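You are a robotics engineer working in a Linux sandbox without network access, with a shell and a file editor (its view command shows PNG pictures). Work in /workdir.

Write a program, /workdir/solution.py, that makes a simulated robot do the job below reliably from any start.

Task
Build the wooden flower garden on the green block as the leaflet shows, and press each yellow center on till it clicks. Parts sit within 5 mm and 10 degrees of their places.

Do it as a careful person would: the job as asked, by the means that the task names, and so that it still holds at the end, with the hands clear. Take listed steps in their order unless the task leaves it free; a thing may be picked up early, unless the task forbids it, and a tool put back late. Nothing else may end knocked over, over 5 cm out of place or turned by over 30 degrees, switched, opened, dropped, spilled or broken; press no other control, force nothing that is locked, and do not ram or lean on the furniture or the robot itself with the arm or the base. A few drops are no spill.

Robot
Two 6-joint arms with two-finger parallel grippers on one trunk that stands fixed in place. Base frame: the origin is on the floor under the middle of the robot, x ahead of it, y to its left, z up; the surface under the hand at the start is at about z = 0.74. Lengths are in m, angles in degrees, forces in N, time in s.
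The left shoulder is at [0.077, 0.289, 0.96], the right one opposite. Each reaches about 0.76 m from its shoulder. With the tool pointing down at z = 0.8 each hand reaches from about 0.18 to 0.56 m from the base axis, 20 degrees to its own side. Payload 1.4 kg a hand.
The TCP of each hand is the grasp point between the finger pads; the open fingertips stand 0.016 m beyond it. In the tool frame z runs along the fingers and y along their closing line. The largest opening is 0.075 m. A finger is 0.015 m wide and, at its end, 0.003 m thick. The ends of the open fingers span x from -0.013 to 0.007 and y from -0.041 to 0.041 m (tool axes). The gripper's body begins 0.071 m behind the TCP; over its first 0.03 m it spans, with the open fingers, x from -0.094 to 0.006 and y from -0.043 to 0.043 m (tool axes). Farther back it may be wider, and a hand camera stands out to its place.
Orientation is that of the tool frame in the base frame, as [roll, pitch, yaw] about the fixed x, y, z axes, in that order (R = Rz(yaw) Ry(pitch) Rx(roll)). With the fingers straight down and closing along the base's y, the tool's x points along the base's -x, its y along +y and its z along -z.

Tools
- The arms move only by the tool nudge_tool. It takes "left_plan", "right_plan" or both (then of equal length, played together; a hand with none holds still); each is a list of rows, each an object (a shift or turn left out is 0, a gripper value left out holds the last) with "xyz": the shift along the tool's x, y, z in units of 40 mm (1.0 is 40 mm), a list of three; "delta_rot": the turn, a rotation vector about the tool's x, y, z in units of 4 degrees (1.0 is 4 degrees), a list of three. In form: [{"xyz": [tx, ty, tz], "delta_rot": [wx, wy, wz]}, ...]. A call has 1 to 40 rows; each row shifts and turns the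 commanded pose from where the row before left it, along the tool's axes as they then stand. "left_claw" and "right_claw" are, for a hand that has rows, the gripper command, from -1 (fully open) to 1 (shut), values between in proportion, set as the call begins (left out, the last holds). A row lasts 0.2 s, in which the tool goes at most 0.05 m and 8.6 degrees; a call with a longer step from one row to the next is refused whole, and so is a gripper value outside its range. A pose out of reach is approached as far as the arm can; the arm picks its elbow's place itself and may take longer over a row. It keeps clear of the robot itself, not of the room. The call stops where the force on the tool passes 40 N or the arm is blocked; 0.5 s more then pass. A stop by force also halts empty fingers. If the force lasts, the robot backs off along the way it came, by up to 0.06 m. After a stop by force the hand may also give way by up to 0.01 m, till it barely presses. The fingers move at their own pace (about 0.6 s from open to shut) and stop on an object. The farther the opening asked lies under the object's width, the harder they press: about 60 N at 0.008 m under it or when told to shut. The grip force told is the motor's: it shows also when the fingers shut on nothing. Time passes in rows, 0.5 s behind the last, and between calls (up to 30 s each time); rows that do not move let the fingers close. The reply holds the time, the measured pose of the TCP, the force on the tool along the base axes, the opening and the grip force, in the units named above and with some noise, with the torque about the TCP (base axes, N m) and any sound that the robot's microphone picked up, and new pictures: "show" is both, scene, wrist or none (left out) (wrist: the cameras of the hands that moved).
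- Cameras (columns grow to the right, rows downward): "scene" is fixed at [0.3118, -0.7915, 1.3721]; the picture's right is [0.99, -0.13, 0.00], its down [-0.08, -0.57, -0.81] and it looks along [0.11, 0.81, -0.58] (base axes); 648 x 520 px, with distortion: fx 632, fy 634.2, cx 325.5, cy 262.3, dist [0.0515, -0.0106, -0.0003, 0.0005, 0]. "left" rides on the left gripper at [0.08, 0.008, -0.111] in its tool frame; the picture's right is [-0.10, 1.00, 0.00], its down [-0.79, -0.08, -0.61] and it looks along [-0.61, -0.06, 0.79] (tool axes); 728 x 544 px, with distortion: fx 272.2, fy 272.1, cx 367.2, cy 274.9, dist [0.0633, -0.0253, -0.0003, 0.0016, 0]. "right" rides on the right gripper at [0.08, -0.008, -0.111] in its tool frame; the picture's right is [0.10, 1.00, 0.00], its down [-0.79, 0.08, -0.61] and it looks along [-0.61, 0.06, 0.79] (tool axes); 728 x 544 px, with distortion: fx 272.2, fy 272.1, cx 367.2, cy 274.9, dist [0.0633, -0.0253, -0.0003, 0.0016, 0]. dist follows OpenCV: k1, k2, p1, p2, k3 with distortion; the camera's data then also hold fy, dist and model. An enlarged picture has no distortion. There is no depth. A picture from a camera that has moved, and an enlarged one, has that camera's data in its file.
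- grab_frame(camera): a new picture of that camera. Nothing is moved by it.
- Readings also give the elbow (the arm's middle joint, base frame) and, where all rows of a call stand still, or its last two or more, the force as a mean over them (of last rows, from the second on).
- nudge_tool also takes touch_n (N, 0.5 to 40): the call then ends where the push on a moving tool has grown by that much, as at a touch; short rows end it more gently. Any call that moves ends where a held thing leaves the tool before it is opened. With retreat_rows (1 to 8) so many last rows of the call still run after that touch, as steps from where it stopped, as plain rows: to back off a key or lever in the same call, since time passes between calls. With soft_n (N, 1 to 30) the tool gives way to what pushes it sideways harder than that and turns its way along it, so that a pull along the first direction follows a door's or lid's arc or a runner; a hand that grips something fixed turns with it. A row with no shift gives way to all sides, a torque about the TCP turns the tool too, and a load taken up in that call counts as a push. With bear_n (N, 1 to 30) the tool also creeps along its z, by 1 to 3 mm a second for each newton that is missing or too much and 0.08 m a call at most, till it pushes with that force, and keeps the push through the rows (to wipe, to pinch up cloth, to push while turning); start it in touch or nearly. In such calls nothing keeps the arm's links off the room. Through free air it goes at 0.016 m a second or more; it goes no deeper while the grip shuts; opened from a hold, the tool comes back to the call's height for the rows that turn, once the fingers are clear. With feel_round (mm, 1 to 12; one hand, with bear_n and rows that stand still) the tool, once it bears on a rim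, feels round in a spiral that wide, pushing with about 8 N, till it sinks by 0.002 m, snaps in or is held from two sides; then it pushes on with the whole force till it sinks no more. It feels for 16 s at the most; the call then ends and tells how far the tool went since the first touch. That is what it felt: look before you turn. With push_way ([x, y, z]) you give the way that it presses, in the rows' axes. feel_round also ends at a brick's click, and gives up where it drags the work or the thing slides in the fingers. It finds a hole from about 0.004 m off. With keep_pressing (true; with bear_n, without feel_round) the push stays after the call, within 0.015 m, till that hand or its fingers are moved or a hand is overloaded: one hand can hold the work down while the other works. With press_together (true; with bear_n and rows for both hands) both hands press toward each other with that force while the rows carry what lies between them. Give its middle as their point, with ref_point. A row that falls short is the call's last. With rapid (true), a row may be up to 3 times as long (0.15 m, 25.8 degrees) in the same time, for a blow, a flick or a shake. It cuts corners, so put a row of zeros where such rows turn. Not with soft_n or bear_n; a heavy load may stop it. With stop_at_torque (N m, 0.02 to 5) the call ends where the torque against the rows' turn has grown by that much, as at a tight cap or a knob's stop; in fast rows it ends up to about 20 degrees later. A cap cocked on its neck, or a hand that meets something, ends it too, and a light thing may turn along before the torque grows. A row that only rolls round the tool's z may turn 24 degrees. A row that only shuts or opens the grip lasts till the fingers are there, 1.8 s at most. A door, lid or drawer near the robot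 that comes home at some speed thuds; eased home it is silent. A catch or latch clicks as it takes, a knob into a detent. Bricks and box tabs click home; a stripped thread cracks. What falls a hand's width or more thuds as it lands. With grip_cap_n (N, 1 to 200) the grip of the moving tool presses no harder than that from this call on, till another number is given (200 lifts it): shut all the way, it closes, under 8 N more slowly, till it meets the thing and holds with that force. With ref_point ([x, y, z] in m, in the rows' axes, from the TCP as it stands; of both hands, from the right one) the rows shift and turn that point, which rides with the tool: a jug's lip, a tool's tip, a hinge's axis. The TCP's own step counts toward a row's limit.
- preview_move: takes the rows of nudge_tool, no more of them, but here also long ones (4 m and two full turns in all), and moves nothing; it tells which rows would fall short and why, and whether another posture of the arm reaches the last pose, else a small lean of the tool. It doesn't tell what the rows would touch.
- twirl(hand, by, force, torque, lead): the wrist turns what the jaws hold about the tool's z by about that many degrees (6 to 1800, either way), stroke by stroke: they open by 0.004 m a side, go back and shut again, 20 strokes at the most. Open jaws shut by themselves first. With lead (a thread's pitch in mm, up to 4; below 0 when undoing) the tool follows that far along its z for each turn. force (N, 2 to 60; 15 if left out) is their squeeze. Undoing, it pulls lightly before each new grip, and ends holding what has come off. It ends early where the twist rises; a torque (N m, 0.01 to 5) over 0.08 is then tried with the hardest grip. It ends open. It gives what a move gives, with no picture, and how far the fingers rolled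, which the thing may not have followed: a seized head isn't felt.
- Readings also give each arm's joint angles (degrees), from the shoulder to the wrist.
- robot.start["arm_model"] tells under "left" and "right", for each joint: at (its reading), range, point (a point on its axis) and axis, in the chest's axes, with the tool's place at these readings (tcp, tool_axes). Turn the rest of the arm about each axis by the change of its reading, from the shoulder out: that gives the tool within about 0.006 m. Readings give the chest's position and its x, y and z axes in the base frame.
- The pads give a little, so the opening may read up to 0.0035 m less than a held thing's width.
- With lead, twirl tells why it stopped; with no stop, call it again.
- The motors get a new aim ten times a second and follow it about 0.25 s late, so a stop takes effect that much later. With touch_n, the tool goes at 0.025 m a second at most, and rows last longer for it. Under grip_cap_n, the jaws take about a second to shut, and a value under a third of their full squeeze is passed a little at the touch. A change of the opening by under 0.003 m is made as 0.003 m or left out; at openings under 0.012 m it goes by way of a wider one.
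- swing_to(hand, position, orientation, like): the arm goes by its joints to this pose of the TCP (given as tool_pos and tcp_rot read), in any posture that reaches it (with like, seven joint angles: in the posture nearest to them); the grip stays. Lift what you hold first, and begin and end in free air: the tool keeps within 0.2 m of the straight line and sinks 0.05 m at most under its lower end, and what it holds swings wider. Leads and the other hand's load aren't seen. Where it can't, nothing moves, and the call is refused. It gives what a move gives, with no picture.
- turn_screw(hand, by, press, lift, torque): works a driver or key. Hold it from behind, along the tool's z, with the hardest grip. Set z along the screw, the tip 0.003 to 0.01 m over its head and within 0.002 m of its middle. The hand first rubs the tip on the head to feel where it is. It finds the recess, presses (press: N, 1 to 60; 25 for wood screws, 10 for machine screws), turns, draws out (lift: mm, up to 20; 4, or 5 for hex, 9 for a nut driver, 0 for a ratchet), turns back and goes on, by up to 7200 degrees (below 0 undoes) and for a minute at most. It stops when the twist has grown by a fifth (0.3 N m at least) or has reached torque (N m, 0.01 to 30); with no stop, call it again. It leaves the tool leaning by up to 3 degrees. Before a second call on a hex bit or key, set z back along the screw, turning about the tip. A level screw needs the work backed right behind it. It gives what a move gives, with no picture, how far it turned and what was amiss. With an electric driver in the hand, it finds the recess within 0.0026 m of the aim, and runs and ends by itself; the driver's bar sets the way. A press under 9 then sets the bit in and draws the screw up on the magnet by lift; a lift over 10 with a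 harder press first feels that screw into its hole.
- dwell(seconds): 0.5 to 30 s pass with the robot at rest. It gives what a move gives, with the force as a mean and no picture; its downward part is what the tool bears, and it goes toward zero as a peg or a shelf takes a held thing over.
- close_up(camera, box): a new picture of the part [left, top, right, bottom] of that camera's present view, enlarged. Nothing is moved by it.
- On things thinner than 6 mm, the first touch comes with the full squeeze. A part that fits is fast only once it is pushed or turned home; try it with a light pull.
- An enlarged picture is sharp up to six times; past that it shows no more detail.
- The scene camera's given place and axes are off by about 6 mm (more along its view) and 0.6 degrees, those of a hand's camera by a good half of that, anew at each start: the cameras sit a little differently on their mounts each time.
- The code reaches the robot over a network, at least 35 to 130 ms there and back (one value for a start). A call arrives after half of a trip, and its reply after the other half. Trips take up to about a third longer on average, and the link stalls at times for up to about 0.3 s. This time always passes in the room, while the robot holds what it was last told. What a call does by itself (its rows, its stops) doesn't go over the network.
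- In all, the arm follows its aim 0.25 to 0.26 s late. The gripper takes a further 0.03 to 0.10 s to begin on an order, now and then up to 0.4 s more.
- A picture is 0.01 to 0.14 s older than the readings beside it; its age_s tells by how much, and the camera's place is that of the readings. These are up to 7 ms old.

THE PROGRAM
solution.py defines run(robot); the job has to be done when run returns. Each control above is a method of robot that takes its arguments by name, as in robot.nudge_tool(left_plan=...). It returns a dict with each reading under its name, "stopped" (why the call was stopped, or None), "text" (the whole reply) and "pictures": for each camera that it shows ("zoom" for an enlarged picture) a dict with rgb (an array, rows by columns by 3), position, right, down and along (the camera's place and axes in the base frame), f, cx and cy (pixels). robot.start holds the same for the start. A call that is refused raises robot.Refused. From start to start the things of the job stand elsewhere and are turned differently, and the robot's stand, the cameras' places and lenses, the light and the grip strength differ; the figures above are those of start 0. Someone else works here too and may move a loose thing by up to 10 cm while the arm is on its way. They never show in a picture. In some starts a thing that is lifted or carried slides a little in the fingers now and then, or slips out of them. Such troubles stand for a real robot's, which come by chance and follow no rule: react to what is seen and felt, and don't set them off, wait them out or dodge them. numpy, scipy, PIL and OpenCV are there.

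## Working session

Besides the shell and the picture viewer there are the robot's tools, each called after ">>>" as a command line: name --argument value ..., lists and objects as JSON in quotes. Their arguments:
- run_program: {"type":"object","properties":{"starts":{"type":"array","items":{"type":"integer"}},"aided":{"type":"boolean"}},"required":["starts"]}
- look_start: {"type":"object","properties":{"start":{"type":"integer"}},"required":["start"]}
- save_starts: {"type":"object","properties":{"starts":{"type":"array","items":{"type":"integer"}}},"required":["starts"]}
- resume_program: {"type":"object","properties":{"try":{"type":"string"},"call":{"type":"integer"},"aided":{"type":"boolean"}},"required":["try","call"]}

Start 0 reads:
time: 0.0
left_tool_pos: [0.3211, 0.0954, 0.9632]
left_tcp_rot: [179.8, 0.5, 179.6]
left_ft_force: [0.3, 0.8, 0.8]
left_moment: [-0.01, -0.01, 0.02]
left_opening: 0.075
left_finger_force: 0.0
left_joint angles: [34.1, 20.9, 0.0, 83.5, 75.4, 90.5, 33.8]
left_elbow: [0.1552, 0.2361, 1.2068]
right_tool_pos: [0.3117, -0.1154, 0.9627]
right_tcp_rot: [179.6, -0.1, -179.7]
right_ft_force: [-0.3, -0.3, 0.4]
right_moment: [0.01, -0.01, -0.04]
right_opening: 0.075
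right_finger_force: 0.0
right_joint angles: [31.8, 16.8, 0.0, 89.2, 73.9, 89.6, 31.5]
right_elbow: [0.1419, -0.2492, 1.213]
chest position: [0.0001, -0.0001, 0.9602]
chest axes: [[1.0, -0.0004, 0.0], [0.0004, 1.0, 0.0], [0.0, 0.0, 1.0]]
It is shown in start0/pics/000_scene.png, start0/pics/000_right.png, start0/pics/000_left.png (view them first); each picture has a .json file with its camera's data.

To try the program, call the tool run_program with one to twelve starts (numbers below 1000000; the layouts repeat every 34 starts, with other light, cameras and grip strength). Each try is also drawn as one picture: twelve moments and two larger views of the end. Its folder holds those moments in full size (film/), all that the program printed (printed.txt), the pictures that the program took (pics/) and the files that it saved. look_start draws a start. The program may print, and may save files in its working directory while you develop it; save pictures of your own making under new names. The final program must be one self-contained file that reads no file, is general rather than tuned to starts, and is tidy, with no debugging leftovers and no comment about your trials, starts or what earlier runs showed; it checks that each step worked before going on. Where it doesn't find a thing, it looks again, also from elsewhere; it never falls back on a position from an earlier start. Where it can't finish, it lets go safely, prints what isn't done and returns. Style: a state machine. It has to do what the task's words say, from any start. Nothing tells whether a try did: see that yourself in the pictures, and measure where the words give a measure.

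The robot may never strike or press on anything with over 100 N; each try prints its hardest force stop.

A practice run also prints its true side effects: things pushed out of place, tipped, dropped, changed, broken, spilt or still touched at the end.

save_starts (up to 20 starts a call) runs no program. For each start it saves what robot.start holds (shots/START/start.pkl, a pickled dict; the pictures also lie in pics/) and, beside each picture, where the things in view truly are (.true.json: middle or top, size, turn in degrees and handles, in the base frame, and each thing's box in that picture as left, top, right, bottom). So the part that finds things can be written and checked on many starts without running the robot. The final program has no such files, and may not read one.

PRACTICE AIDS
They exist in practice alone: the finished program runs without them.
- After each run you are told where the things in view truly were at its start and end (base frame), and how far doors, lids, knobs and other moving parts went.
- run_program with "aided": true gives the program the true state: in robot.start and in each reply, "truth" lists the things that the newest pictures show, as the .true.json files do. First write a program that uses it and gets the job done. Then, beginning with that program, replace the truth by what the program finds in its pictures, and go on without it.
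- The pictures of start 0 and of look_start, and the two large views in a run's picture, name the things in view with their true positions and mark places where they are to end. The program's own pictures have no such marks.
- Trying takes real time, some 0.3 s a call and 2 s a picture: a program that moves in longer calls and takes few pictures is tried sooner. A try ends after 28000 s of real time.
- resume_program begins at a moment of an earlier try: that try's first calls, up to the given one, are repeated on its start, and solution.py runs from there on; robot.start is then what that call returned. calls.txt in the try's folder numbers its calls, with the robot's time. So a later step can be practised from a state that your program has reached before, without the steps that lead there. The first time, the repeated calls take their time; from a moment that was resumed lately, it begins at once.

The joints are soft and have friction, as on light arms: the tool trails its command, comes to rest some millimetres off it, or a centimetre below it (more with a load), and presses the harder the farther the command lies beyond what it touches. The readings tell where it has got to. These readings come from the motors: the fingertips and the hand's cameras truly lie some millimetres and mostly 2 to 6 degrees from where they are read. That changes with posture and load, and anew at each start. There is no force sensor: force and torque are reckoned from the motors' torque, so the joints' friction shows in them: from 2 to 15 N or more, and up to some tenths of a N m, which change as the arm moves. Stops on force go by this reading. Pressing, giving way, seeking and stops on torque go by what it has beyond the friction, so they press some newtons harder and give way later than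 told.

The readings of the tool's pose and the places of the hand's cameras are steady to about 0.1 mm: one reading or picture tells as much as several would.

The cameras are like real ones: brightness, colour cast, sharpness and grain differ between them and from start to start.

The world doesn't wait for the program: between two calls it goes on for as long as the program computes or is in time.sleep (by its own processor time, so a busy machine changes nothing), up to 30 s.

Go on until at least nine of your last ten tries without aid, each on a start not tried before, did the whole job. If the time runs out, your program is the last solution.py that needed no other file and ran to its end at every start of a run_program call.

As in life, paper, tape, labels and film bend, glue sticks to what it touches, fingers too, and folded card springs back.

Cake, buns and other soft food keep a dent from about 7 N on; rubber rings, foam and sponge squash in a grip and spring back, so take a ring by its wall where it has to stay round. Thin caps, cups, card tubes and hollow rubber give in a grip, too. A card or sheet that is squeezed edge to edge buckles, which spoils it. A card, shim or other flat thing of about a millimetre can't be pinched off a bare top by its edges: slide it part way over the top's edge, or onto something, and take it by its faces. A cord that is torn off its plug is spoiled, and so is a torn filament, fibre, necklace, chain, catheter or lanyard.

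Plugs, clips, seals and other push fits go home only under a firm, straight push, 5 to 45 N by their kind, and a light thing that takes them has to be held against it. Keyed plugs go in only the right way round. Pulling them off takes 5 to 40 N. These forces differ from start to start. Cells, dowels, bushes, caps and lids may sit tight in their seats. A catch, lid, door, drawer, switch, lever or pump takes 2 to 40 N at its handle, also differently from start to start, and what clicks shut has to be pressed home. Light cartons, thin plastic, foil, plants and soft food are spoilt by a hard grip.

```bash
cd /workdir; ls -laR . | head -50; cat start0/pics/*.json; nproc; free -g; python3 -c "import cv2, numpy, scipy; print(cv2.__version__, numpy.__version__, scipy.__version__)"
```

```text
.:
total 16
drwxr-xr-x  4 agent agent 4096 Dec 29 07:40 .
drwxr-xr-x 22 root  root  4096 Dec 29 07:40 ..
drwxr-xr-x  2 agent agent 4096 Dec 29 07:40 pics
drwxr-xr-x  3 agent agent 4096 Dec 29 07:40 start0

./pics:
total 8
drwxr-xr-x 2 agent agent 4096 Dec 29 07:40 .
drwxr-xr-x 4 agent agent 4096 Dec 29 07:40 ..

./start0:
total 12
drwxr-xr-x 3 agent agent 4096 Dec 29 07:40 .
drwxr-xr-x 4 agent agent 4096 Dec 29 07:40 ..
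drwxr-xr-x 2 agent agent 4096 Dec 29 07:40 pics

./start0/pics:
total 1444
drwxr-xr-x 2 agent agent   4096 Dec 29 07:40 .
drwxr-xr-x 3 agent agent   4096 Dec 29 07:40 ..
-rw-r--r-- 1 agent agent    276 Jan  1  1970 000_left.json
-rw-r--r-- 1 agent agent 491953 Jan  1  1970 000_left.png
-rw-r--r-- 1 agent agent    277 Jan  1  1970 000_right.json
-rw-r--r-- 1 agent agent 499035 Jan  1  1970 000_right.png
-rw-r--r-- 1 agent agent    275 Jan  1  1970 000_scene.json
-rw-r--r-- 1 agent agent 460382 Jan  1  1970 000_scene.png
{"position": [0.2379, 0.1031, 1.0732], "right": [0.1048, 0.9945, 0.005], "down": [0.7814, -0.0854, 0.6182], "along": [0.6153, -0.0608, -0.786], "f": 272.2, "cx": 367.2, "cy": 274.9, "fy": 272.1, "dist": [0.0633, -0.0253, -0.0003, 0.0016, 0], "model": "radial", "age_s": 0.019}{"position": [0.2315, -0.1255, 1.0735], "right": [-0.1023, 0.9947, 0.0068], "down": [0.788, 0.0768, 0.6109], "along": [0.6072, 0.0679, -0.7916], "f": 272.2, "cx": 367.2, "cy": 274.9, "fy": 272.1, "dist": [0.0633, -0.0253, -0.0003, 0.0016, 0], "model": "radial", "age_s": 0.014}{"position": [0.3118, -0.7915, 1.3721], "right": [0.9915, -0.1305, 0.0], "down": [-0.0757, -0.575, -0.8146], "along": [0.1063, 0.8077, -0.58], "f": 632.0, "cx": 325.5, "cy": 262.3, "fy": 634.2, "dist": [0.0515, -0.0106, -0.0003, 0.0005, 0], "model": "radial", "age_s": 0.045}2
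               total        used        free      shared  buff/cache   available
Mem:               3           0           3           0           0           3
Swap:              0           0           0
4.12.0 2.3.5 1.16.1
```

View /workdir/start0/pics/000_scene.png

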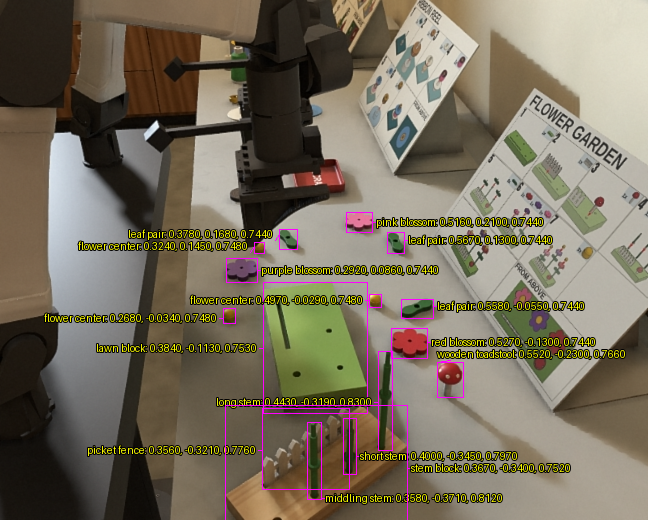

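View /workdir/start0/pics/000_right.png

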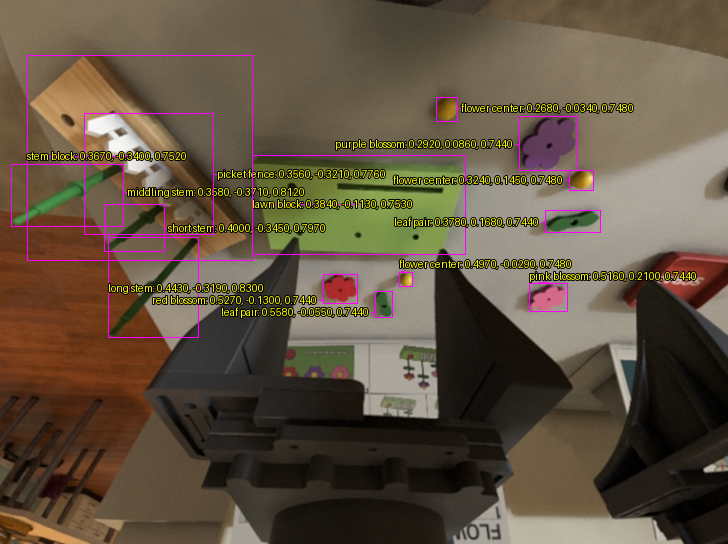

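View /workdir/start0/pics/000_left.png

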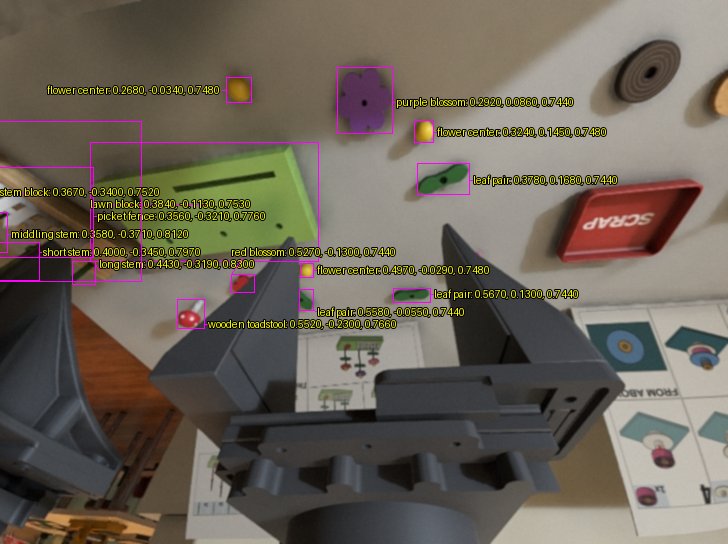

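>>> save_starts --starts '[0,1,2,3,4,5,6,7,8,9,10,11,12,13,14,15,16,17,18,19]'

```text
shots/0: start.pkl, pics/000_scene.true.json, pics/000_right.true.json, pics/000_left.true.json
shots/1: start.pkl, pics/000_scene.true.json, pics/000_right.true.json, pics/000_left.true.json
shots/2: start.pkl, pics/000_scene.true.json, pics/000_right.true.json, pics/000_left.true.json
shots/3: start.pkl, pics/000_scene.true.json, pics/000_right.true.json, pics/000_left.true.json
shots/4: start.pkl, pics/000_scene.true.json, pics/000_right.true.json, pics/000_left.true.json
shots/5: start.pkl, pics/000_scene.true.json, pics/000_right.true.json, pics/000_left.true.json
shots/6: start.pkl, pics/000_scene.true.json, pics/000_right.true.json, pics/000_left.true.json
shots/7: start.pkl, pics/000_scene.true.json, pics/000_right.true.json, pics/000_left.true.json
shots/8: start.pkl, pics/000_scene.true.json, pics/000_right.true.json, pics/000_left.true.json
shots/9: start.pkl, pics/000_scene.true.json, pics/000_right.true.json, pics/000_left.true.json
shots/10: start.pkl, pics/000_scene.true.json, pics/000_right.true.json, pics/000_left.true.json
shots/11: start.pkl, pics/000_scene.true.json, pics/000_right.true.json, pics/000_left.true.json
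shots/12: start.pkl, pics/000_scene.true.json, pics/000_right.true.json, pics/000_left.true.json
shots/13: start.pkl, pics/000_scene.true.json, pics/000_right.true.json, pics/000_left.true.json
shots/14: start.pkl, pics/000_scene.true.json, pics/000_right.true.json, pics/000_left.true.json
shots/15: start.pkl, pics/000_scene.true.json, pics/000_right.true.json, pics/000_left.true.json
shots/16: start.pkl, pics/000_scene.true.json, pics/000_right.true.json, pics/000_left.true.json
shots/17: start.pkl, pics/000_scene.true.json, pics/000_right.true.json, pics/000_left.true.json
shots/18: start.pkl, pics/000_scene.true.json, pics/000_right.true.json, pics/000_left.true.json
shots/19: start.pkl, pics/000_scene.true.json, pics/000_right.true.json, pics/000_left.true.json
```

>>> look_start --start 1

```text
time: 0.0
left_tool_pos: [0.272, -0.0134, 0.9655]
left_tcp_rot: [-179.4, 0.1, 179.6]
left_ft_force: [0.5, 0.0, 0.4]
left_moment: [-0.03, -0.02, 0.02]
left_opening: 0.075
left_finger_force: 0.0
left_joint angles: [50.7, 29.8, 0.0, 70.3, 79.5, 89.7, 50.3]
left_elbow: [0.156, 0.1828, 1.189]
right_tool_pos: [0.3065, -0.3034, 0.9618]
right_tcp_rot: [-179.5, 0.3, -180.0]
right_ft_force: [-0.7, 0.0, -0.7]
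right_moment: [-0.02, 0.03, 0.01]
right_opening: 0.075
right_finger_force: 0.1
right_joint angles: [-0.4, 3.8, 0.0, 104.7, 71.1, 90.5, -0.4]
right_elbow: [0.098, -0.3, 1.2229]
chest position: [-0.0, 0.0, 0.9601]
chest axes: [[1.0, 0.0, 0.0], [0.0, 1.0, 0.0], [0.0, 0.0, 1.0]]
pictures: runs/002_start1/pics/000_scene.png, runs/002_start1/pics/000_right.png, runs/002_start1/pics/000_left.png
```

>>> save_starts --starts '[20,21,22,23,24,25,26,27,28,29,30,31,32,33]'

```text
shots/20: start.pkl, pics/000_scene.true.json, pics/000_right.true.json, pics/000_left.true.json
shots/21: start.pkl, pics/000_scene.true.json, pics/000_right.true.json, pics/000_left.true.json
shots/22: start.pkl, pics/000_scene.true.json, pics/000_right.true.json, pics/000_left.true.json
shots/23: start.pkl, pics/000_scene.true.json, pics/000_right.true.json, pics/000_left.true.json
shots/24: start.pkl, pics/000_scene.true.json, pics/000_right.true.json, pics/000_left.true.json
shots/25: start.pkl, pics/000_scene.true.json, pics/000_right.true.json, pics/000_left.true.json
shots/26: start.pkl, pics/000_scene.true.json, pics/000_right.true.json, pics/000_left.true.json
shots/27: start.pkl, pics/000_scene.true.json, pics/000_right.true.json, pics/000_left.true.json
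shots/28: start.pkl, pics/000_scene.true.json, pics/000_right.true.json, pics/000_left.true.json
shots/29: start.pkl, pics/000_scene.true.json, pics/000_right.true.json, pics/000_left.true.json
shots/30: start.pkl, pics/000_scene.true.json, pics/000_right.true.json, pics/000_left.true.json
shots/31: start.pkl, pics/000_scene.true.json, pics/000_right.true.json, pics/000_left.true.json
shots/32: start.pkl, pics/000_scene.true.json, pics/000_right.true.json, pics/000_left.true.json
shots/33: start.pkl, pics/000_scene.true.json, pics/000_right.true.json, pics/000_left.true.json
```

```bash
cd /workdir; ls shots/0 shots/0/pics; cat shots/0/pics/000_scene.true.json; echo; python3 -c "
import pickle
d=pickle.load(open('shots/0/start.pkl','rb'))
for k,v in d.items():
    if k=='pictures':
        for c,p in v.items():
            print(c,{a:(b if a!='rgb' else b.shape) for a,b in p.items()})
    else: print(k,repr(v))
"
```

```text
shots/0:
pics
start.pkl

shots/0/pics:
000_left.json
000_left.png
000_left.true.json
000_right.json
000_right.png
000_right.true.json
000_scene.json
000_scene.png
000_scene.true.json
{"time_s": 0.0, "things": [{"name": "lawn block", "centre": [0.384, -0.113, 0.753], "size": [0.23, 0.11, 0.026], "yaw": -87.0, "tilt": 0, "foot_top_z": [0.74, 0.766], "box": [263, 282, 367, 413]}, {"name": "short stem", "centre": [0.4, -0.345, 0.797], "size": [0.014, 0.014, 0.103], "yaw": -149.0, "tilt": 0, "foot_top_z": [0.746, 0.849], "box": [343, 418, 356, 474]}, {"name": "leaf pair", "centre": [0.567, 0.13, 0.744], "size": [0.06, 0.02, 0.009], "yaw": 92.0, "tilt": 0, "foot_top_z": [0.74, 0.749], "box": [387, 232, 404, 253]}, {"name": "pink blossom", "centre": [0.516, 0.21, 0.744], "size": [0.055, 0.05, 0.009], "yaw": -164.0, "tilt": 0, "foot_top_z": [0.74, 0.749],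 "box": [346, 212, 372, 232]}, {"name": "long stem", "centre": [0.443, -0.319, 0.83], "size": [0.014, 0.014, 0.168], "yaw": -149.0, "tilt": 0, "foot_top_z": [0.746, 0.914], "box": [378, 351, 392, 450]}, {"name": "leaf pair", "centre": [0.378, 0.168, 0.744], "size": [0.06, 0.02, 0.009], "yaw": 109.0, "tilt": 0, "foot_top_z": [0.74, 0.749], "box": [279, 229, 297, 249]}, {"name": "purple blossom", "centre": [0.292, 0.086, 0.744], "size": [0.055, 0.05, 0.009], "yaw": -86.0, "tilt": 0, "foot_top_z": [0.74, 0.749], "box": [226, 258, 257, 282]}, {"name": "middling stem", "centre": [0.358, -0.371, 0.812], "size": [0.014, 0.014, 0.133], "yaw": -149.0, "tilt": 0, "foot_top_z": [0.746, 0.879], "box": [307, 422, 321, 499]}, {"name": "leaf pair", "centre": [0.558, -0.055, 0.744], "size": [0.06, 0.02, 0.009], "yaw": 23.0, "tilt": 0, "foot_top_z": [0.74, 0.749], "box": [401, 299, 433, 318]}, {"name": "red blossom", "centre": [0.527, -0.13, 0.744], "size": [0.055, 0.05, 0.009], "yaw": 14.0, "tilt": 0, "foot_top_z": [0.74, 0.749], "box": [391, 328, 427, 358]}, {"name": "picket fence", "centre": [0.356, -0.321, 0.776], "size": [0.12, 0.006, 0.06], "yaw": -149.0, "tilt": 0, "foot_top_z": [0.746, 0.806], "box": [262, 408, 349, 489]}, {"name": "wooden toadstool", "centre": [0.552, -0.23, 0.766], "size": [0.032, 0.032, 0.052], "yaw": -2.0, "tilt": 0, "foot_top_z": [0.74, 0.792], "box": [437, 362, 463, 397]}, {"name": "flower center", "centre": [0.268, -0.034, 0.748], "size": [0.019, 0.019, 0.017], "yaw": 86.0, "tilt": 0, "foot_top_z": [0.74, 0.757], "box": [223, 308, 235, 323]}, {"name": "flower center", "centre": [0.497, -0.029, 0.748], "size": [0.019, 0.019, 0.017], "yaw": 60.0, "tilt": 0, "foot_top_z": [0.74, 0.757], "box": [369, 294, 381, 307]}, {"name": "flower center", "centre": [0.324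, 0.145, 0.748], "size": [0.019, 0.019, 0.017], "yaw": 16.0, "tilt": 0, "foot_top_z": [0.74, 0.757], "box": [254, 242, 264, 253]}, {"name": "stem block", "centre": [0.367, -0.34, 0.752], "size": [0.2, 0.08, 0.024], "yaw": -149.0, "tilt": 0, "foot_top_z": [0.74, 0.764], "box": [225, 405, 407, 526]}]}
stopped None
text 'time: 0.0\nleft_tool_pos: [0.3211, 0.0954, 0.9632]\nleft_tcp_rot: [179.8, 0.5, 179.6]\nleft_ft_force: [0.3, 0.8, 0.8]\nleft_moment: [-0.01, -0.01, 0.02]\nleft_opening: 0.075\nleft_finger_force: 0.0\nleft_joint angles: [34.1, 20.9, 0.0, 83.5, 75.4, 90.5, 33.8]\nleft_elbow: [0.1552, 0.2361, 1.2068]\nright_tool_pos: [0.3117, -0.1154, 0.9627]\nright_tcp_rot: [179.6, -0.1, -179.7]\nright_ft_force: [-0.3, -0.3, 0.4]\nright_moment: [0.01, -0.01, -0.04]\nright_opening: 0.075\nright_finger_force: 0.0\nright_joint angles: [31.8, 16.8, 0.0, 89.2, 73.9, 89.6, 31.5]\nright_elbow: [0.1419, -0.2492, 1.213]\nchest position: [0.0001, -0.0001, 0.9602]\nchest axes: [[1.0, -0.0004, 0.0], [0.0004, 1.0, 0.0], [0.0, 0.0, 1.0]]'
time 0.0
left_tool_pos [0.3211, 0.0954, 0.9632]
left_tcp_rot [179.8, 0.5, 179.6]
left_ft_force [0.3, 0.8, 0.8]
left_moment [-0.01, -0.01, 0.02]
left_opening 0.075
left_finger_force 0.0
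left_joint angles [34.1, 20.9, 0.0, 83.5, 75.4, 90.5, 33.8]
left_elbow [0.1552, 0.2361, 1.2068]
right_tool_pos [0.3117, -0.1154, 0.9627]
right_tcp_rot [179.6, -0.1, -179.7]
right_ft_force [-0.3, -0.3, 0.4]
right_moment [0.01, -0.01, -0.04]
right_opening 0.075
right_finger_force 0.0
right_joint angles [31.8, 16.8, 0.0, 89.2, 73.9, 89.6, 31.5]
right_elbow [0.1419, -0.2492, 1.213]
chest position [0.0001, -0.0001, 0.9602]
chest axes [[1.0, -0.0004, 0.0], [0.0004, 1.0, 0.0], [0.0, 0.0, 1.0]]
scene {'position': array([ 0.3118, -0.7915,  1.3721]), 'right': array([ 0.9915, -0.1305,  0.    ]), 'down': array([-0.0757, -0.575 , -0.8146]), 'along': array([ 0.1063,  0.8077, -0.58  ]), 'f': 632.0, 'cx': 325.5, 'cy': 262.3, 'fy': 634.2, 'dist': array([ 0.0515, -0.0106, -0.0003,  0.0005,  0.    ]), 'model': 'radial', 'age_s': 0.045, 'rgb': (520, 648, 3)}
right {'position': array([ 0.2315, -0.1255,  1.0735]), 'right': array([-0.1023,  0.9947,  0.0068]), 'down': array([0.788 , 0.0768, 0.6109]), 'along': array([ 0.6072,  0.0679, -0.7916]), 'f': 272.2, 'cx': 367.2, 'cy': 274.9, 'fy': 272.1, 'dist': array([ 0.0633, -0.0253, -0.0003,  0.0016,  0.    ]), 'model': 'radial', 'age_s': 0.014, 'rgb': (544, 728, 3)}
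left {'position': array([0.2379, 0.1031, 1.0732]), 'right': array([0.1048, 0.9945, 0.005 ]), 'down': array([ 0.7814, -0.0854,  0.6182]), 'along': array([ 0.6153, -0.0608, -0.786 ]), 'f': 272.2, 'cx': 367.2, 'cy': 274.9, 'fy': 272.1, 'dist': array([ 0.0633, -0.0253, -0.0003,  0.0016,  0.    ]), 'model': 'radial', 'age_s': 0.019, 'rgb': (544, 728, 3)}
arm_model {'left': {'at': [34.11, 20.9, 0.0, 83.47, 75.37, 90.46, 33.77], 'range': [[-148.0, 173.0], [-88.0, 118.0], [0.0, 0.0], [2.0, 175.0], [-88.0, 88.0], [2.0, 178.0], [-118.0, 118.0]], 'point': [[0.06, 0.3, -0.0409], [0.0765, 0.2888, 0.0], [0.0765, 0.2888, 0.0], [0.1545, 0.236, 0.2466], [0.3634, 0.0945, 0.2439], [0.3964, 0.0722, 0.1701], [0.364, 0.0945, 0.1346]], 'axis': [[0.0, 0.0, -1.0], [0.5607, 0.828, 0.0], [0.0, 0.0, 0.0], [0.5607, 0.828, 0.0], [0.5607, 0.828, 0.0], [0.828, -0.5607, 0.0044], [-0.0082, -0.0042, 1.0]], 'slides': [False, False, False, False, False, False, False], 'tcp': [0.321, 0.0953, 0.0033], 'tool_axes': [[-1.0, 0.0058, -0.0082], [0.0058, 1.0, 0.0043], [0.0082, 0.0042, -1.0]]}, 'right': {'at': [31.82, 16.83, 0.0, 89.17, 73.88, 89.58, 31.46], 'range': [[-148.0, 173.0], [-88.0, 118.0], [0.0, 0.0], [2.0, 175.0], [-88.0, 88.0], [2.0, 178.0], [-118.0, 118.0]], 'point': [[0.06, -0.3, -0.0409], [0.077, -0.2894, 0.0], [0.077, -0.2894, 0.0], [0.1419, -0.2491, 0.2527], [0.3561, -0.1162, 0.2428], [0.3898, -0.0954, 0.1689], [0.3562, -0.1159, 0.1335]], 'axis': [[0.0, 0.0, 1.0], [-0.5272, 0.8497, 0.0], [0.0, 0.0, 0.0], [-0.5272, 0.8497, 0.0], [-0.5272, 0.8497, 0.0], [-0.8497, -0.5272, -0.002], [-0.0022, 0.0073, -1.0]], 'slides': [False, False, False, False, False, False, False], 'tcp': [0.3119, -0.1152, 0.0026], 'tool_axes': [[-1.0, -0.0062, 0.0022], [-0.0062, 1.0, 0.0074], [-0.0022, 0.0073, -1.0]]}}
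```

View /workdir/runs/002_start1/pics/000_scene.png

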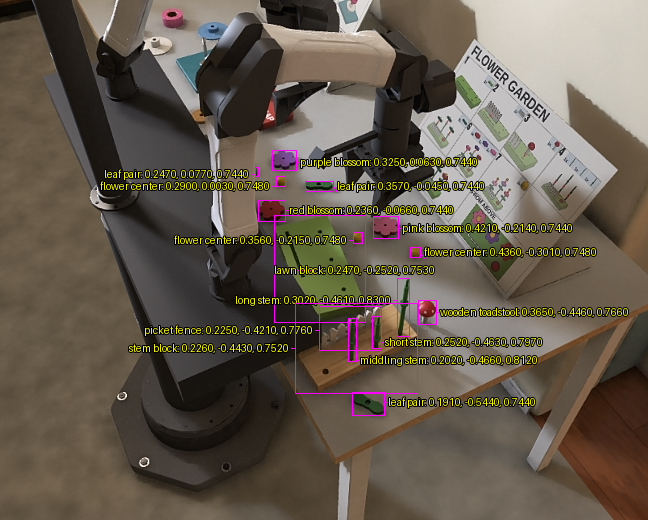

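```bash
cd /workdir; mkdir -p dev; cat > dev/mont.py <<'E'
import pickle, json, numpy as np, cv2
for g in range(0,34,9):
    ims=[]
    for s in range(g,g+9):
        if s<34:
            d=pickle.load(open(f'shots/{s}/start.pkl','rb'))
            im=d['pictures']['scene']['rgb'][:,:,::-1].copy()
            cv2.putText(im,str(s),(10,30),0,1,(0,255,255),2)
        else: im=np.zeros((520,648,3),np.uint8)
        ims.append(im)
    print([i.shape for i in ims])
    m=np.vstack([np.hstack(ims[i*3:i*3+3]) for i in range(3)])
    cv2.imwrite(f'dev/m{g}.png',m)
for s in range(34):
    d=pickle.load(open(f'shots/{s}/start.pkl','rb'))
    T={}
    for c in ['scene','left','right']:
        for t in json.load(open(f'shots/{s}/pics/000_{c}.true.json'))['things']:
            T[(t['name'],tuple(t['centre']))]=t
    p=d['pictures']['scene']
    print(s,'cam',p['position'],p['along'],p['f'],'L',d['left_tool_pos'],'R',d['right_tool_pos'],len(T))
    print('   ','; '.join(f"{k[0]} {k[1][0]:.3f} {k[1][1]:.3f} {t['yaw']:.0f}" for k,t in sorted(T.items()) if k[0] in('lawn block','stem block','wooden toadstool')), [ (k[0],t['size']) for k,t in T.items() if k[0]=='lawn block'],[t['foot_top_z'] for k,t in T.items() if k[0]=='lawn block'])
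E
python3 dev/mont.py
```

```text
[(520, 648, 3), (520, 648, 3), (520, 648, 3), (520, 648, 3), (520, 648, 3), (520, 648, 3), (520, 648, 3), (520, 648, 3), (520, 648, 3)]
[(520, 648, 3), (520, 648, 3), (520, 648, 3), (520, 648, 3), (520, 648, 3), (520, 648, 3), (520, 648, 3), (520, 648, 3), (520, 648, 3)]
[(520, 648, 3), (520, 648, 3), (520, 648, 3), (520, 648, 3), (520, 648, 3), (520, 648, 3), (520, 648, 3), (520, 648, 3), (520, 648, 3)]
[(520, 648, 3), (520, 648, 3), (520, 648, 3), (520, 648, 3), (520, 648, 3), (520, 648, 3), (520, 648, 3), (520, 648, 3), (520, 648, 3)]
0 cam [ 0.3118 -0.7915  1.3721] [ 0.1063  0.8077 -0.58  ] 632.0 L [0.3211, 0.0954, 0.9632] R [0.3117, -0.1154, 0.9627] 16
    lawn block 0.384 -0.113 -87; stem block 0.367 -0.340 -149; wooden toadstool 0.552 -0.230 -2 [('lawn block', [0.23, 0.11, 0.026])] [[0.74, 0.766]]
1 cam [-0.1291 -0.9922  1.7494] [ 0.2955  0.5782 -0.7605] 687.5 L [0.272, -0.0134, 0.9655] R [0.3065, -0.3034, 0.9618] 16
    lawn block 0.247 -0.252 -100; stem block 0.226 -0.443 -177; wooden toadstool 0.365 -0.446 102 [('lawn block', [0.23, 0.11, 0.026])] [[0.74, 0.766]]
2 cam [ 0.1846 -0.731   1.3292] [ 0.2756  0.7646 -0.5826] 673.2 L [0.3015, 0.1492, 1.0133] R [0.2901, -0.1651, 0.9904] 16
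    lawn block 0.339 -0.107 78; stem block 0.329 -0.321 167; wooden toadstool 0.475 -0.267 -6 [('lawn block', [0.23, 0.11, 0.026])] [[0.74, 0.766]]
3 cam [-0.0503 -0.7391  1.3397] [ 0.4435  0.7152 -0.5401] 682.2 L [0.3151, 0.1093, 0.9642] R [0.3096, -0.127, 0.985] 16
    lawn block 0.312 -0.093 -98; stem block 0.281 -0.318 -158; wooden toadstool 0.467 -0.368 -122 [('lawn block', [0.23, 0.11, 0.026])] [[0.74, 0.766]]
4 cam [ 0.0661 -0.7714  1.3513] [ 0.431   0.7112 -0.5554] 687.5 L [0.314, 0.1111, 0.9638] R [0.2861, -0.1705, 1.0128] 16
    lawn block 0.320 -0.136 -90; wooden toadstool 0.442 -0.231 -104 [('lawn block', [0.23, 0.11, 0.026])] [[0.74, 0.766]]
5 cam [ 0.1932 -0.2327  1.8035] [ 0.2078  0.2869 -0.9351] 575.3 L [0.2597, 0.469, 0.9601] R [0.2675, -0.4614, 0.96] 16
    lawn block 0.421 -0.092 -85; wooden toadstool 0.558 -0.352 -116 [('lawn block', [0.23, 0.11, 0.026])] [[0.74, 0.766]]
6 cam [ 0.1877 -0.7982  1.3711] [ 0.2345  0.7539 -0.6137] 674.5 L [0.3137, 0.1055, 0.9642] R [0.2946, -0.1554, 1.0196] 16
    lawn block 0.324 -0.187 105; wooden toadstool 0.452 -0.268 38 [('lawn block', [0.23, 0.11, 0.026])] [[0.74, 0.766]]
7 cam [0.0321 0.8515 1.5056] [ 0.3957 -0.739  -0.5452] 687.5 L [0.314, 0.1072, 0.9627] R [0.2587, -0.4644, 0.9942] 16
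    lawn block 0.410 -0.141 -106; wooden toadstool 0.546 -0.459 -9 [('lawn block', [0.23, 0.11, 0.026])] [[0.74, 0.766]]
8 cam [-0.1173  0.9981  1.9296] [ 0.3261 -0.6621 -0.6748] 687.5 L [0.3078, 0.1309, 0.9633] R [0.2504, -0.4769, 0.9616] 16
    lawn block 0.395 -0.106 -97; stem block 0.419 -0.417 179; wooden toadstool 0.568 -0.257 -159 [('lawn block', [0.23, 0.11, 0.026])] [[0.74, 0.766]]
9 cam [ 0.1261 -0.3618  1.7565] [ 0.3248  0.2325 -0.9167] 602.2 L [0.314, 0.1188, 0.9627] R [0.2446, -0.4836, 0.9611] 16
    lawn block 0.330 -0.175 -87; stem block 0.371 -0.400 180; wooden toadstool 0.445 -0.296 60 [('lawn block', [0.23, 0.11, 0.026])] [[0.74, 0.766]]
10 cam [ 0.2889 -0.6394  1.5714] [ 0.1832  0.6832 -0.7069] 662.6 L [0.3, 0.1494, 0.9629] R [0.274, -0.4443, 0.9981] 16
    lawn block 0.388 -0.031 -104; wooden toadstool 0.509 0.041 -75 [('lawn block', [0.23, 0.11, 0.026])] [[0.74, 0.766]]
11 cam [0.1404 0.0499 1.7539] [ 0.2728 -0.17   -0.9469] 585.2 L [0.2631, 0.0807, 1.0113] R [0.3305, -0.2164, 0.9628] 16
    lawn block 0.303 -0.120 -87; stem block 0.352 -0.366 -163; wooden toadstool 0.528 -0.282 73 [('lawn block', [0.23, 0.11, 0.026])] [[0.74, 0.766]]
12 cam [-0.0629  0.9995  1.1223] [ 0.4065 -0.891  -0.2023] 687.5 L [0.3212, 0.0892, 0.9644] R [0.2393, -0.4952, 1.0074] 16
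    lawn block 0.401 -0.123 -83; wooden toadstool 0.642 -0.331 36 [('lawn block', [0.23, 0.11, 0.026])] [[0.74, 0.766]]
13 cam [ 0.2453 -0.8076  1.5411] [ 0.2118  0.6477 -0.7319] 613.1 L [0.2733, 0.0182, 0.9654] R [0.19, -0.5292, 0.9628] 16
    lawn block 0.313 -0.243 -70; stem block 0.370 -0.461 177; wooden toadstool 0.547 -0.474 29 [('lawn block', [0.23, 0.11, 0.026])] [[0.74, 0.766]]
14 cam [-5.0000e-04 -8.1450e-01  1.3297e+00] [ 0.4362  0.6909 -0.5765] 602.7 L [0.2732, -0.0032, 0.9659] R [0.3319, -0.3518, 0.9639] 16
    lawn block 0.390 -0.232 86; stem block 0.343 -0.416 -179; wooden toadstool 0.330 -0.502 -80 [('lawn block', [0.23, 0.11, 0.026])] [[0.74, 0.766]]
15 cam [0.1413 0.5542 1.4225] [ 0.2984 -0.6244 -0.7218] 607.4 L [0.2619, 0.0713, 0.9884] R [0.2551, -0.4741, 0.9633] 16
    lawn block 0.288 -0.194 -90; stem block 0.350 -0.375 180; wooden toadstool 0.492 -0.199 -96 [('lawn block', [0.23, 0.11, 0.026])] [[0.74, 0.766]]
16 cam [-0.4962  0.814   1.2415] [ 0.7164 -0.6463 -0.2627] 687.5 L [0.2851, 0.424, 0.9601] R [0.2322, -0.4983, 0.9626] 16
    lawn block 0.430 -0.193 -123; wooden toadstool 0.520 -0.456 -165 [('lawn block', [0.23, 0.11, 0.026])] [[0.74, 0.766]]
17 cam [0.0091 0.9393 1.5059] [ 0.2903 -0.7776 -0.5577] 687.5 L [0.317, 0.1018, 0.964] R [0.2598, -0.4635, 0.9601] 16
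    lawn block 0.338 -0.100 -89; stem block 0.455 -0.350 -172; wooden toadstool 0.458 -0.257 -58 [('lawn block', [0.23, 0.11, 0.026])] [[0.74, 0.766]]
18 cam [ 0.0198 -0.6909  1.4407] [ 0.439   0.5699 -0.6946] 650.2 L [0.3089, 0.1236, 0.9634] R [0.3396, -0.1947, 0.9632] 16
    lawn block 0.463 -0.160 -99; stem block 0.381 -0.362 174; wooden toadstool 0.577 -0.311 171 [('lawn block', [0.23, 0.11, 0.026])] [[0.74, 0.766]]
19 cam [ 0.053  -0.2227  1.7659] [ 0.3307  0.1363 -0.9338] 603.4 L [0.3501, 0.1839, 0.9633] R [0.2602, -0.4636, 1.0168] 16
    lawn block 0.306 -0.164 -108; wooden toadstool 0.310 -0.455 -122 [('lawn block', [0.23, 0.11, 0.026])] [[0.74, 0.766]]
20 cam [0.4027 0.5022 1.4621] [-0.0551 -0.7311 -0.6801] 539.4 L [0.2695, 0.0341, 0.9948] R [0.2234, -0.5057, 0.9652] 16
    lawn block 0.420 -0.240 -90; wooden toadstool 0.556 -0.335 71 [('lawn block', [0.23, 0.11, 0.026])] [[0.74, 0.766]]
21 cam [ 0.2097 -0.7925  1.3819] [ 0.2234  0.7399 -0.6345] 632.5 L [0.2629, 0.0689, 0.9911] R [0.2961, -0.1529, 0.9878] 16
    lawn block 0.287 -0.169 84; wooden toadstool 0.515 -0.265 -118 [('lawn block', [0.23, 0.11, 0.026])] [[0.74, 0.766]]
22 cam [ 0.0237 -0.8394  1.3566] [ 0.34    0.7537 -0.5624] 554.9 L [0.2727, 0.0324, 0.965] R [0.3145, -0.2377, 0.9884] 16
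    lawn block 0.238 -0.236 91; stem block 0.286 -0.427 -176; wooden toadstool 0.384 -0.249 -52 [('lawn block', [0.23, 0.11, 0.026])] [[0.74, 0.766]]
23 cam [ 0.2195 -0.0598  1.8479] [ 0.1989  0.0676 -0.9777] 502.4 L [0.2809, 0.4348, 0.96] R [0.2407, -0.4877, 0.9611] 16
    lawn block 0.442 -0.235 -93; wooden toadstool 0.579 -0.485 -96 [('lawn block', [0.23, 0.11, 0.026])] [[0.74, 0.766]]
24 cam [ 0.1367 -0.9198  1.1914] [ 0.1985  0.8949 -0.3996] 610.5 L [0.2717, 0.0427, 0.9642] R [0.3126, -0.2425, 0.962] 16
    lawn block 0.255 -0.162 -79; stem block 0.383 -0.384 -160; wooden toadstool 0.233 -0.427 83 [('lawn block', [0.23, 0.11, 0.026])] [[0.74, 0.766]]
25 cam [-0.2164  0.4416  1.5027] [ 0.5952 -0.4893 -0.6374] 603.8 L [0.3071, 0.382, 0.961] R [0.2877, -0.2717, 0.9636] 16
    lawn block 0.248 -0.202 -88; wooden toadstool 0.428 -0.466 176 [('lawn block', [0.23, 0.11, 0.026])] [[0.74, 0.766]]
26 cam [0.156  0.5257 1.9014] [ 0.2173 -0.4902 -0.8441] 687.5 L [0.3052, 0.1391, 0.9886] R [0.2727, -0.454, 0.9609] 16
    lawn block 0.404 -0.153 -67; stem block 0.439 -0.409 -167; wooden toadstool 0.671 -0.386 66 [('lawn block', [0.23, 0.11, 0.026])] [[0.74, 0.766]]
27 cam [-0.1514 -0.6709  1.4934] [ 0.4863  0.5441 -0.6837] 552.3 L [0.2712, -0.023, 0.9655] R [0.3309, -0.3962, 0.9624] 16
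    lawn block 0.330 -0.257 -78; stem block 0.356 -0.505 176; wooden toadstool 0.504 -0.313 -50 [('lawn block', [0.23, 0.11, 0.026])] [[0.74, 0.766]]
28 cam [0.2595 0.9626 1.4895] [ 0.1727 -0.8148 -0.5535] 687.5 L [0.2702, 0.0475, 0.9638] R [0.319, -0.2318, 0.9865] 16
    lawn block 0.342 -0.078 -82; stem block 0.336 -0.340 -177; wooden toadstool 0.549 -0.324 170 [('lawn block', [0.23, 0.11, 0.026])] [[0.74, 0.766]]
29 cam [ 0.2714 -0.6742  1.5561] [ 0.2131  0.641  -0.7374] 577.8 L [0.2612, 0.4626, 0.9992] R [0.2629, -0.46, 0.9626] 16
    lawn block 0.430 -0.125 91; wooden toadstool 0.538 -0.228 73 [('lawn block', [0.23, 0.11, 0.026])] [[0.74, 0.766]]
30 cam [0.0796 0.1063 1.6937] [ 0.3256 -0.1985 -0.9244] 590.2 L [0.3484, 0.1853, 0.9631] R [0.3172, -0.1002, 0.9629] 16
    lawn block 0.307 -0.077 -95; stem block 0.353 -0.308 -177; wooden toadstool 0.424 -0.128 -40 [('lawn block', [0.23, 0.11, 0.026])] [[0.74, 0.766]]
31 cam [ 0.0119 -0.0042  1.4747] [ 0.3614 -0.0261 -0.932 ] 276.1 L [0.3133, 0.2377, 0.9624] R [0.2848, -0.4265, 0.9609] 16
    lawn block 0.282 -0.101 -116; stem block 0.300 -0.334 -164; wooden toadstool 0.416 -0.227 10 [('lawn block', [0.23, 0.11, 0.026])] [[0.74, 0.766]]
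32 cam [ 0.     -0.8424  1.3802] [ 0.3611  0.6974 -0.619 ] 619.5 L [0.2633, 0.0738, 0.9842] R [0.3152, -0.2315, 0.963] 16
    lawn block 0.345 -0.172 -86; stem block 0.406 -0.396 -176; wooden toadstool 0.265 -0.338 67 [('lawn block', [0.23, 0.11, 0.026])] [[0.74, 0.766]]
33 cam [ 0.0022 -0.7459  1.3401] [ 0.3856  0.7487 -0.5392] 615.0 L [0.3225, 0.2267, 0.9841] R [0.3063, -0.1258, 0.9626] 16
    lawn block 0.314 -0.039 -90; stem block 0.408 -0.290 -174; wooden toadstool 0.338 -0.378 66 [('lawn block', [0.23, 0.11, 0.026])] [[0.74, 0.766]]
```

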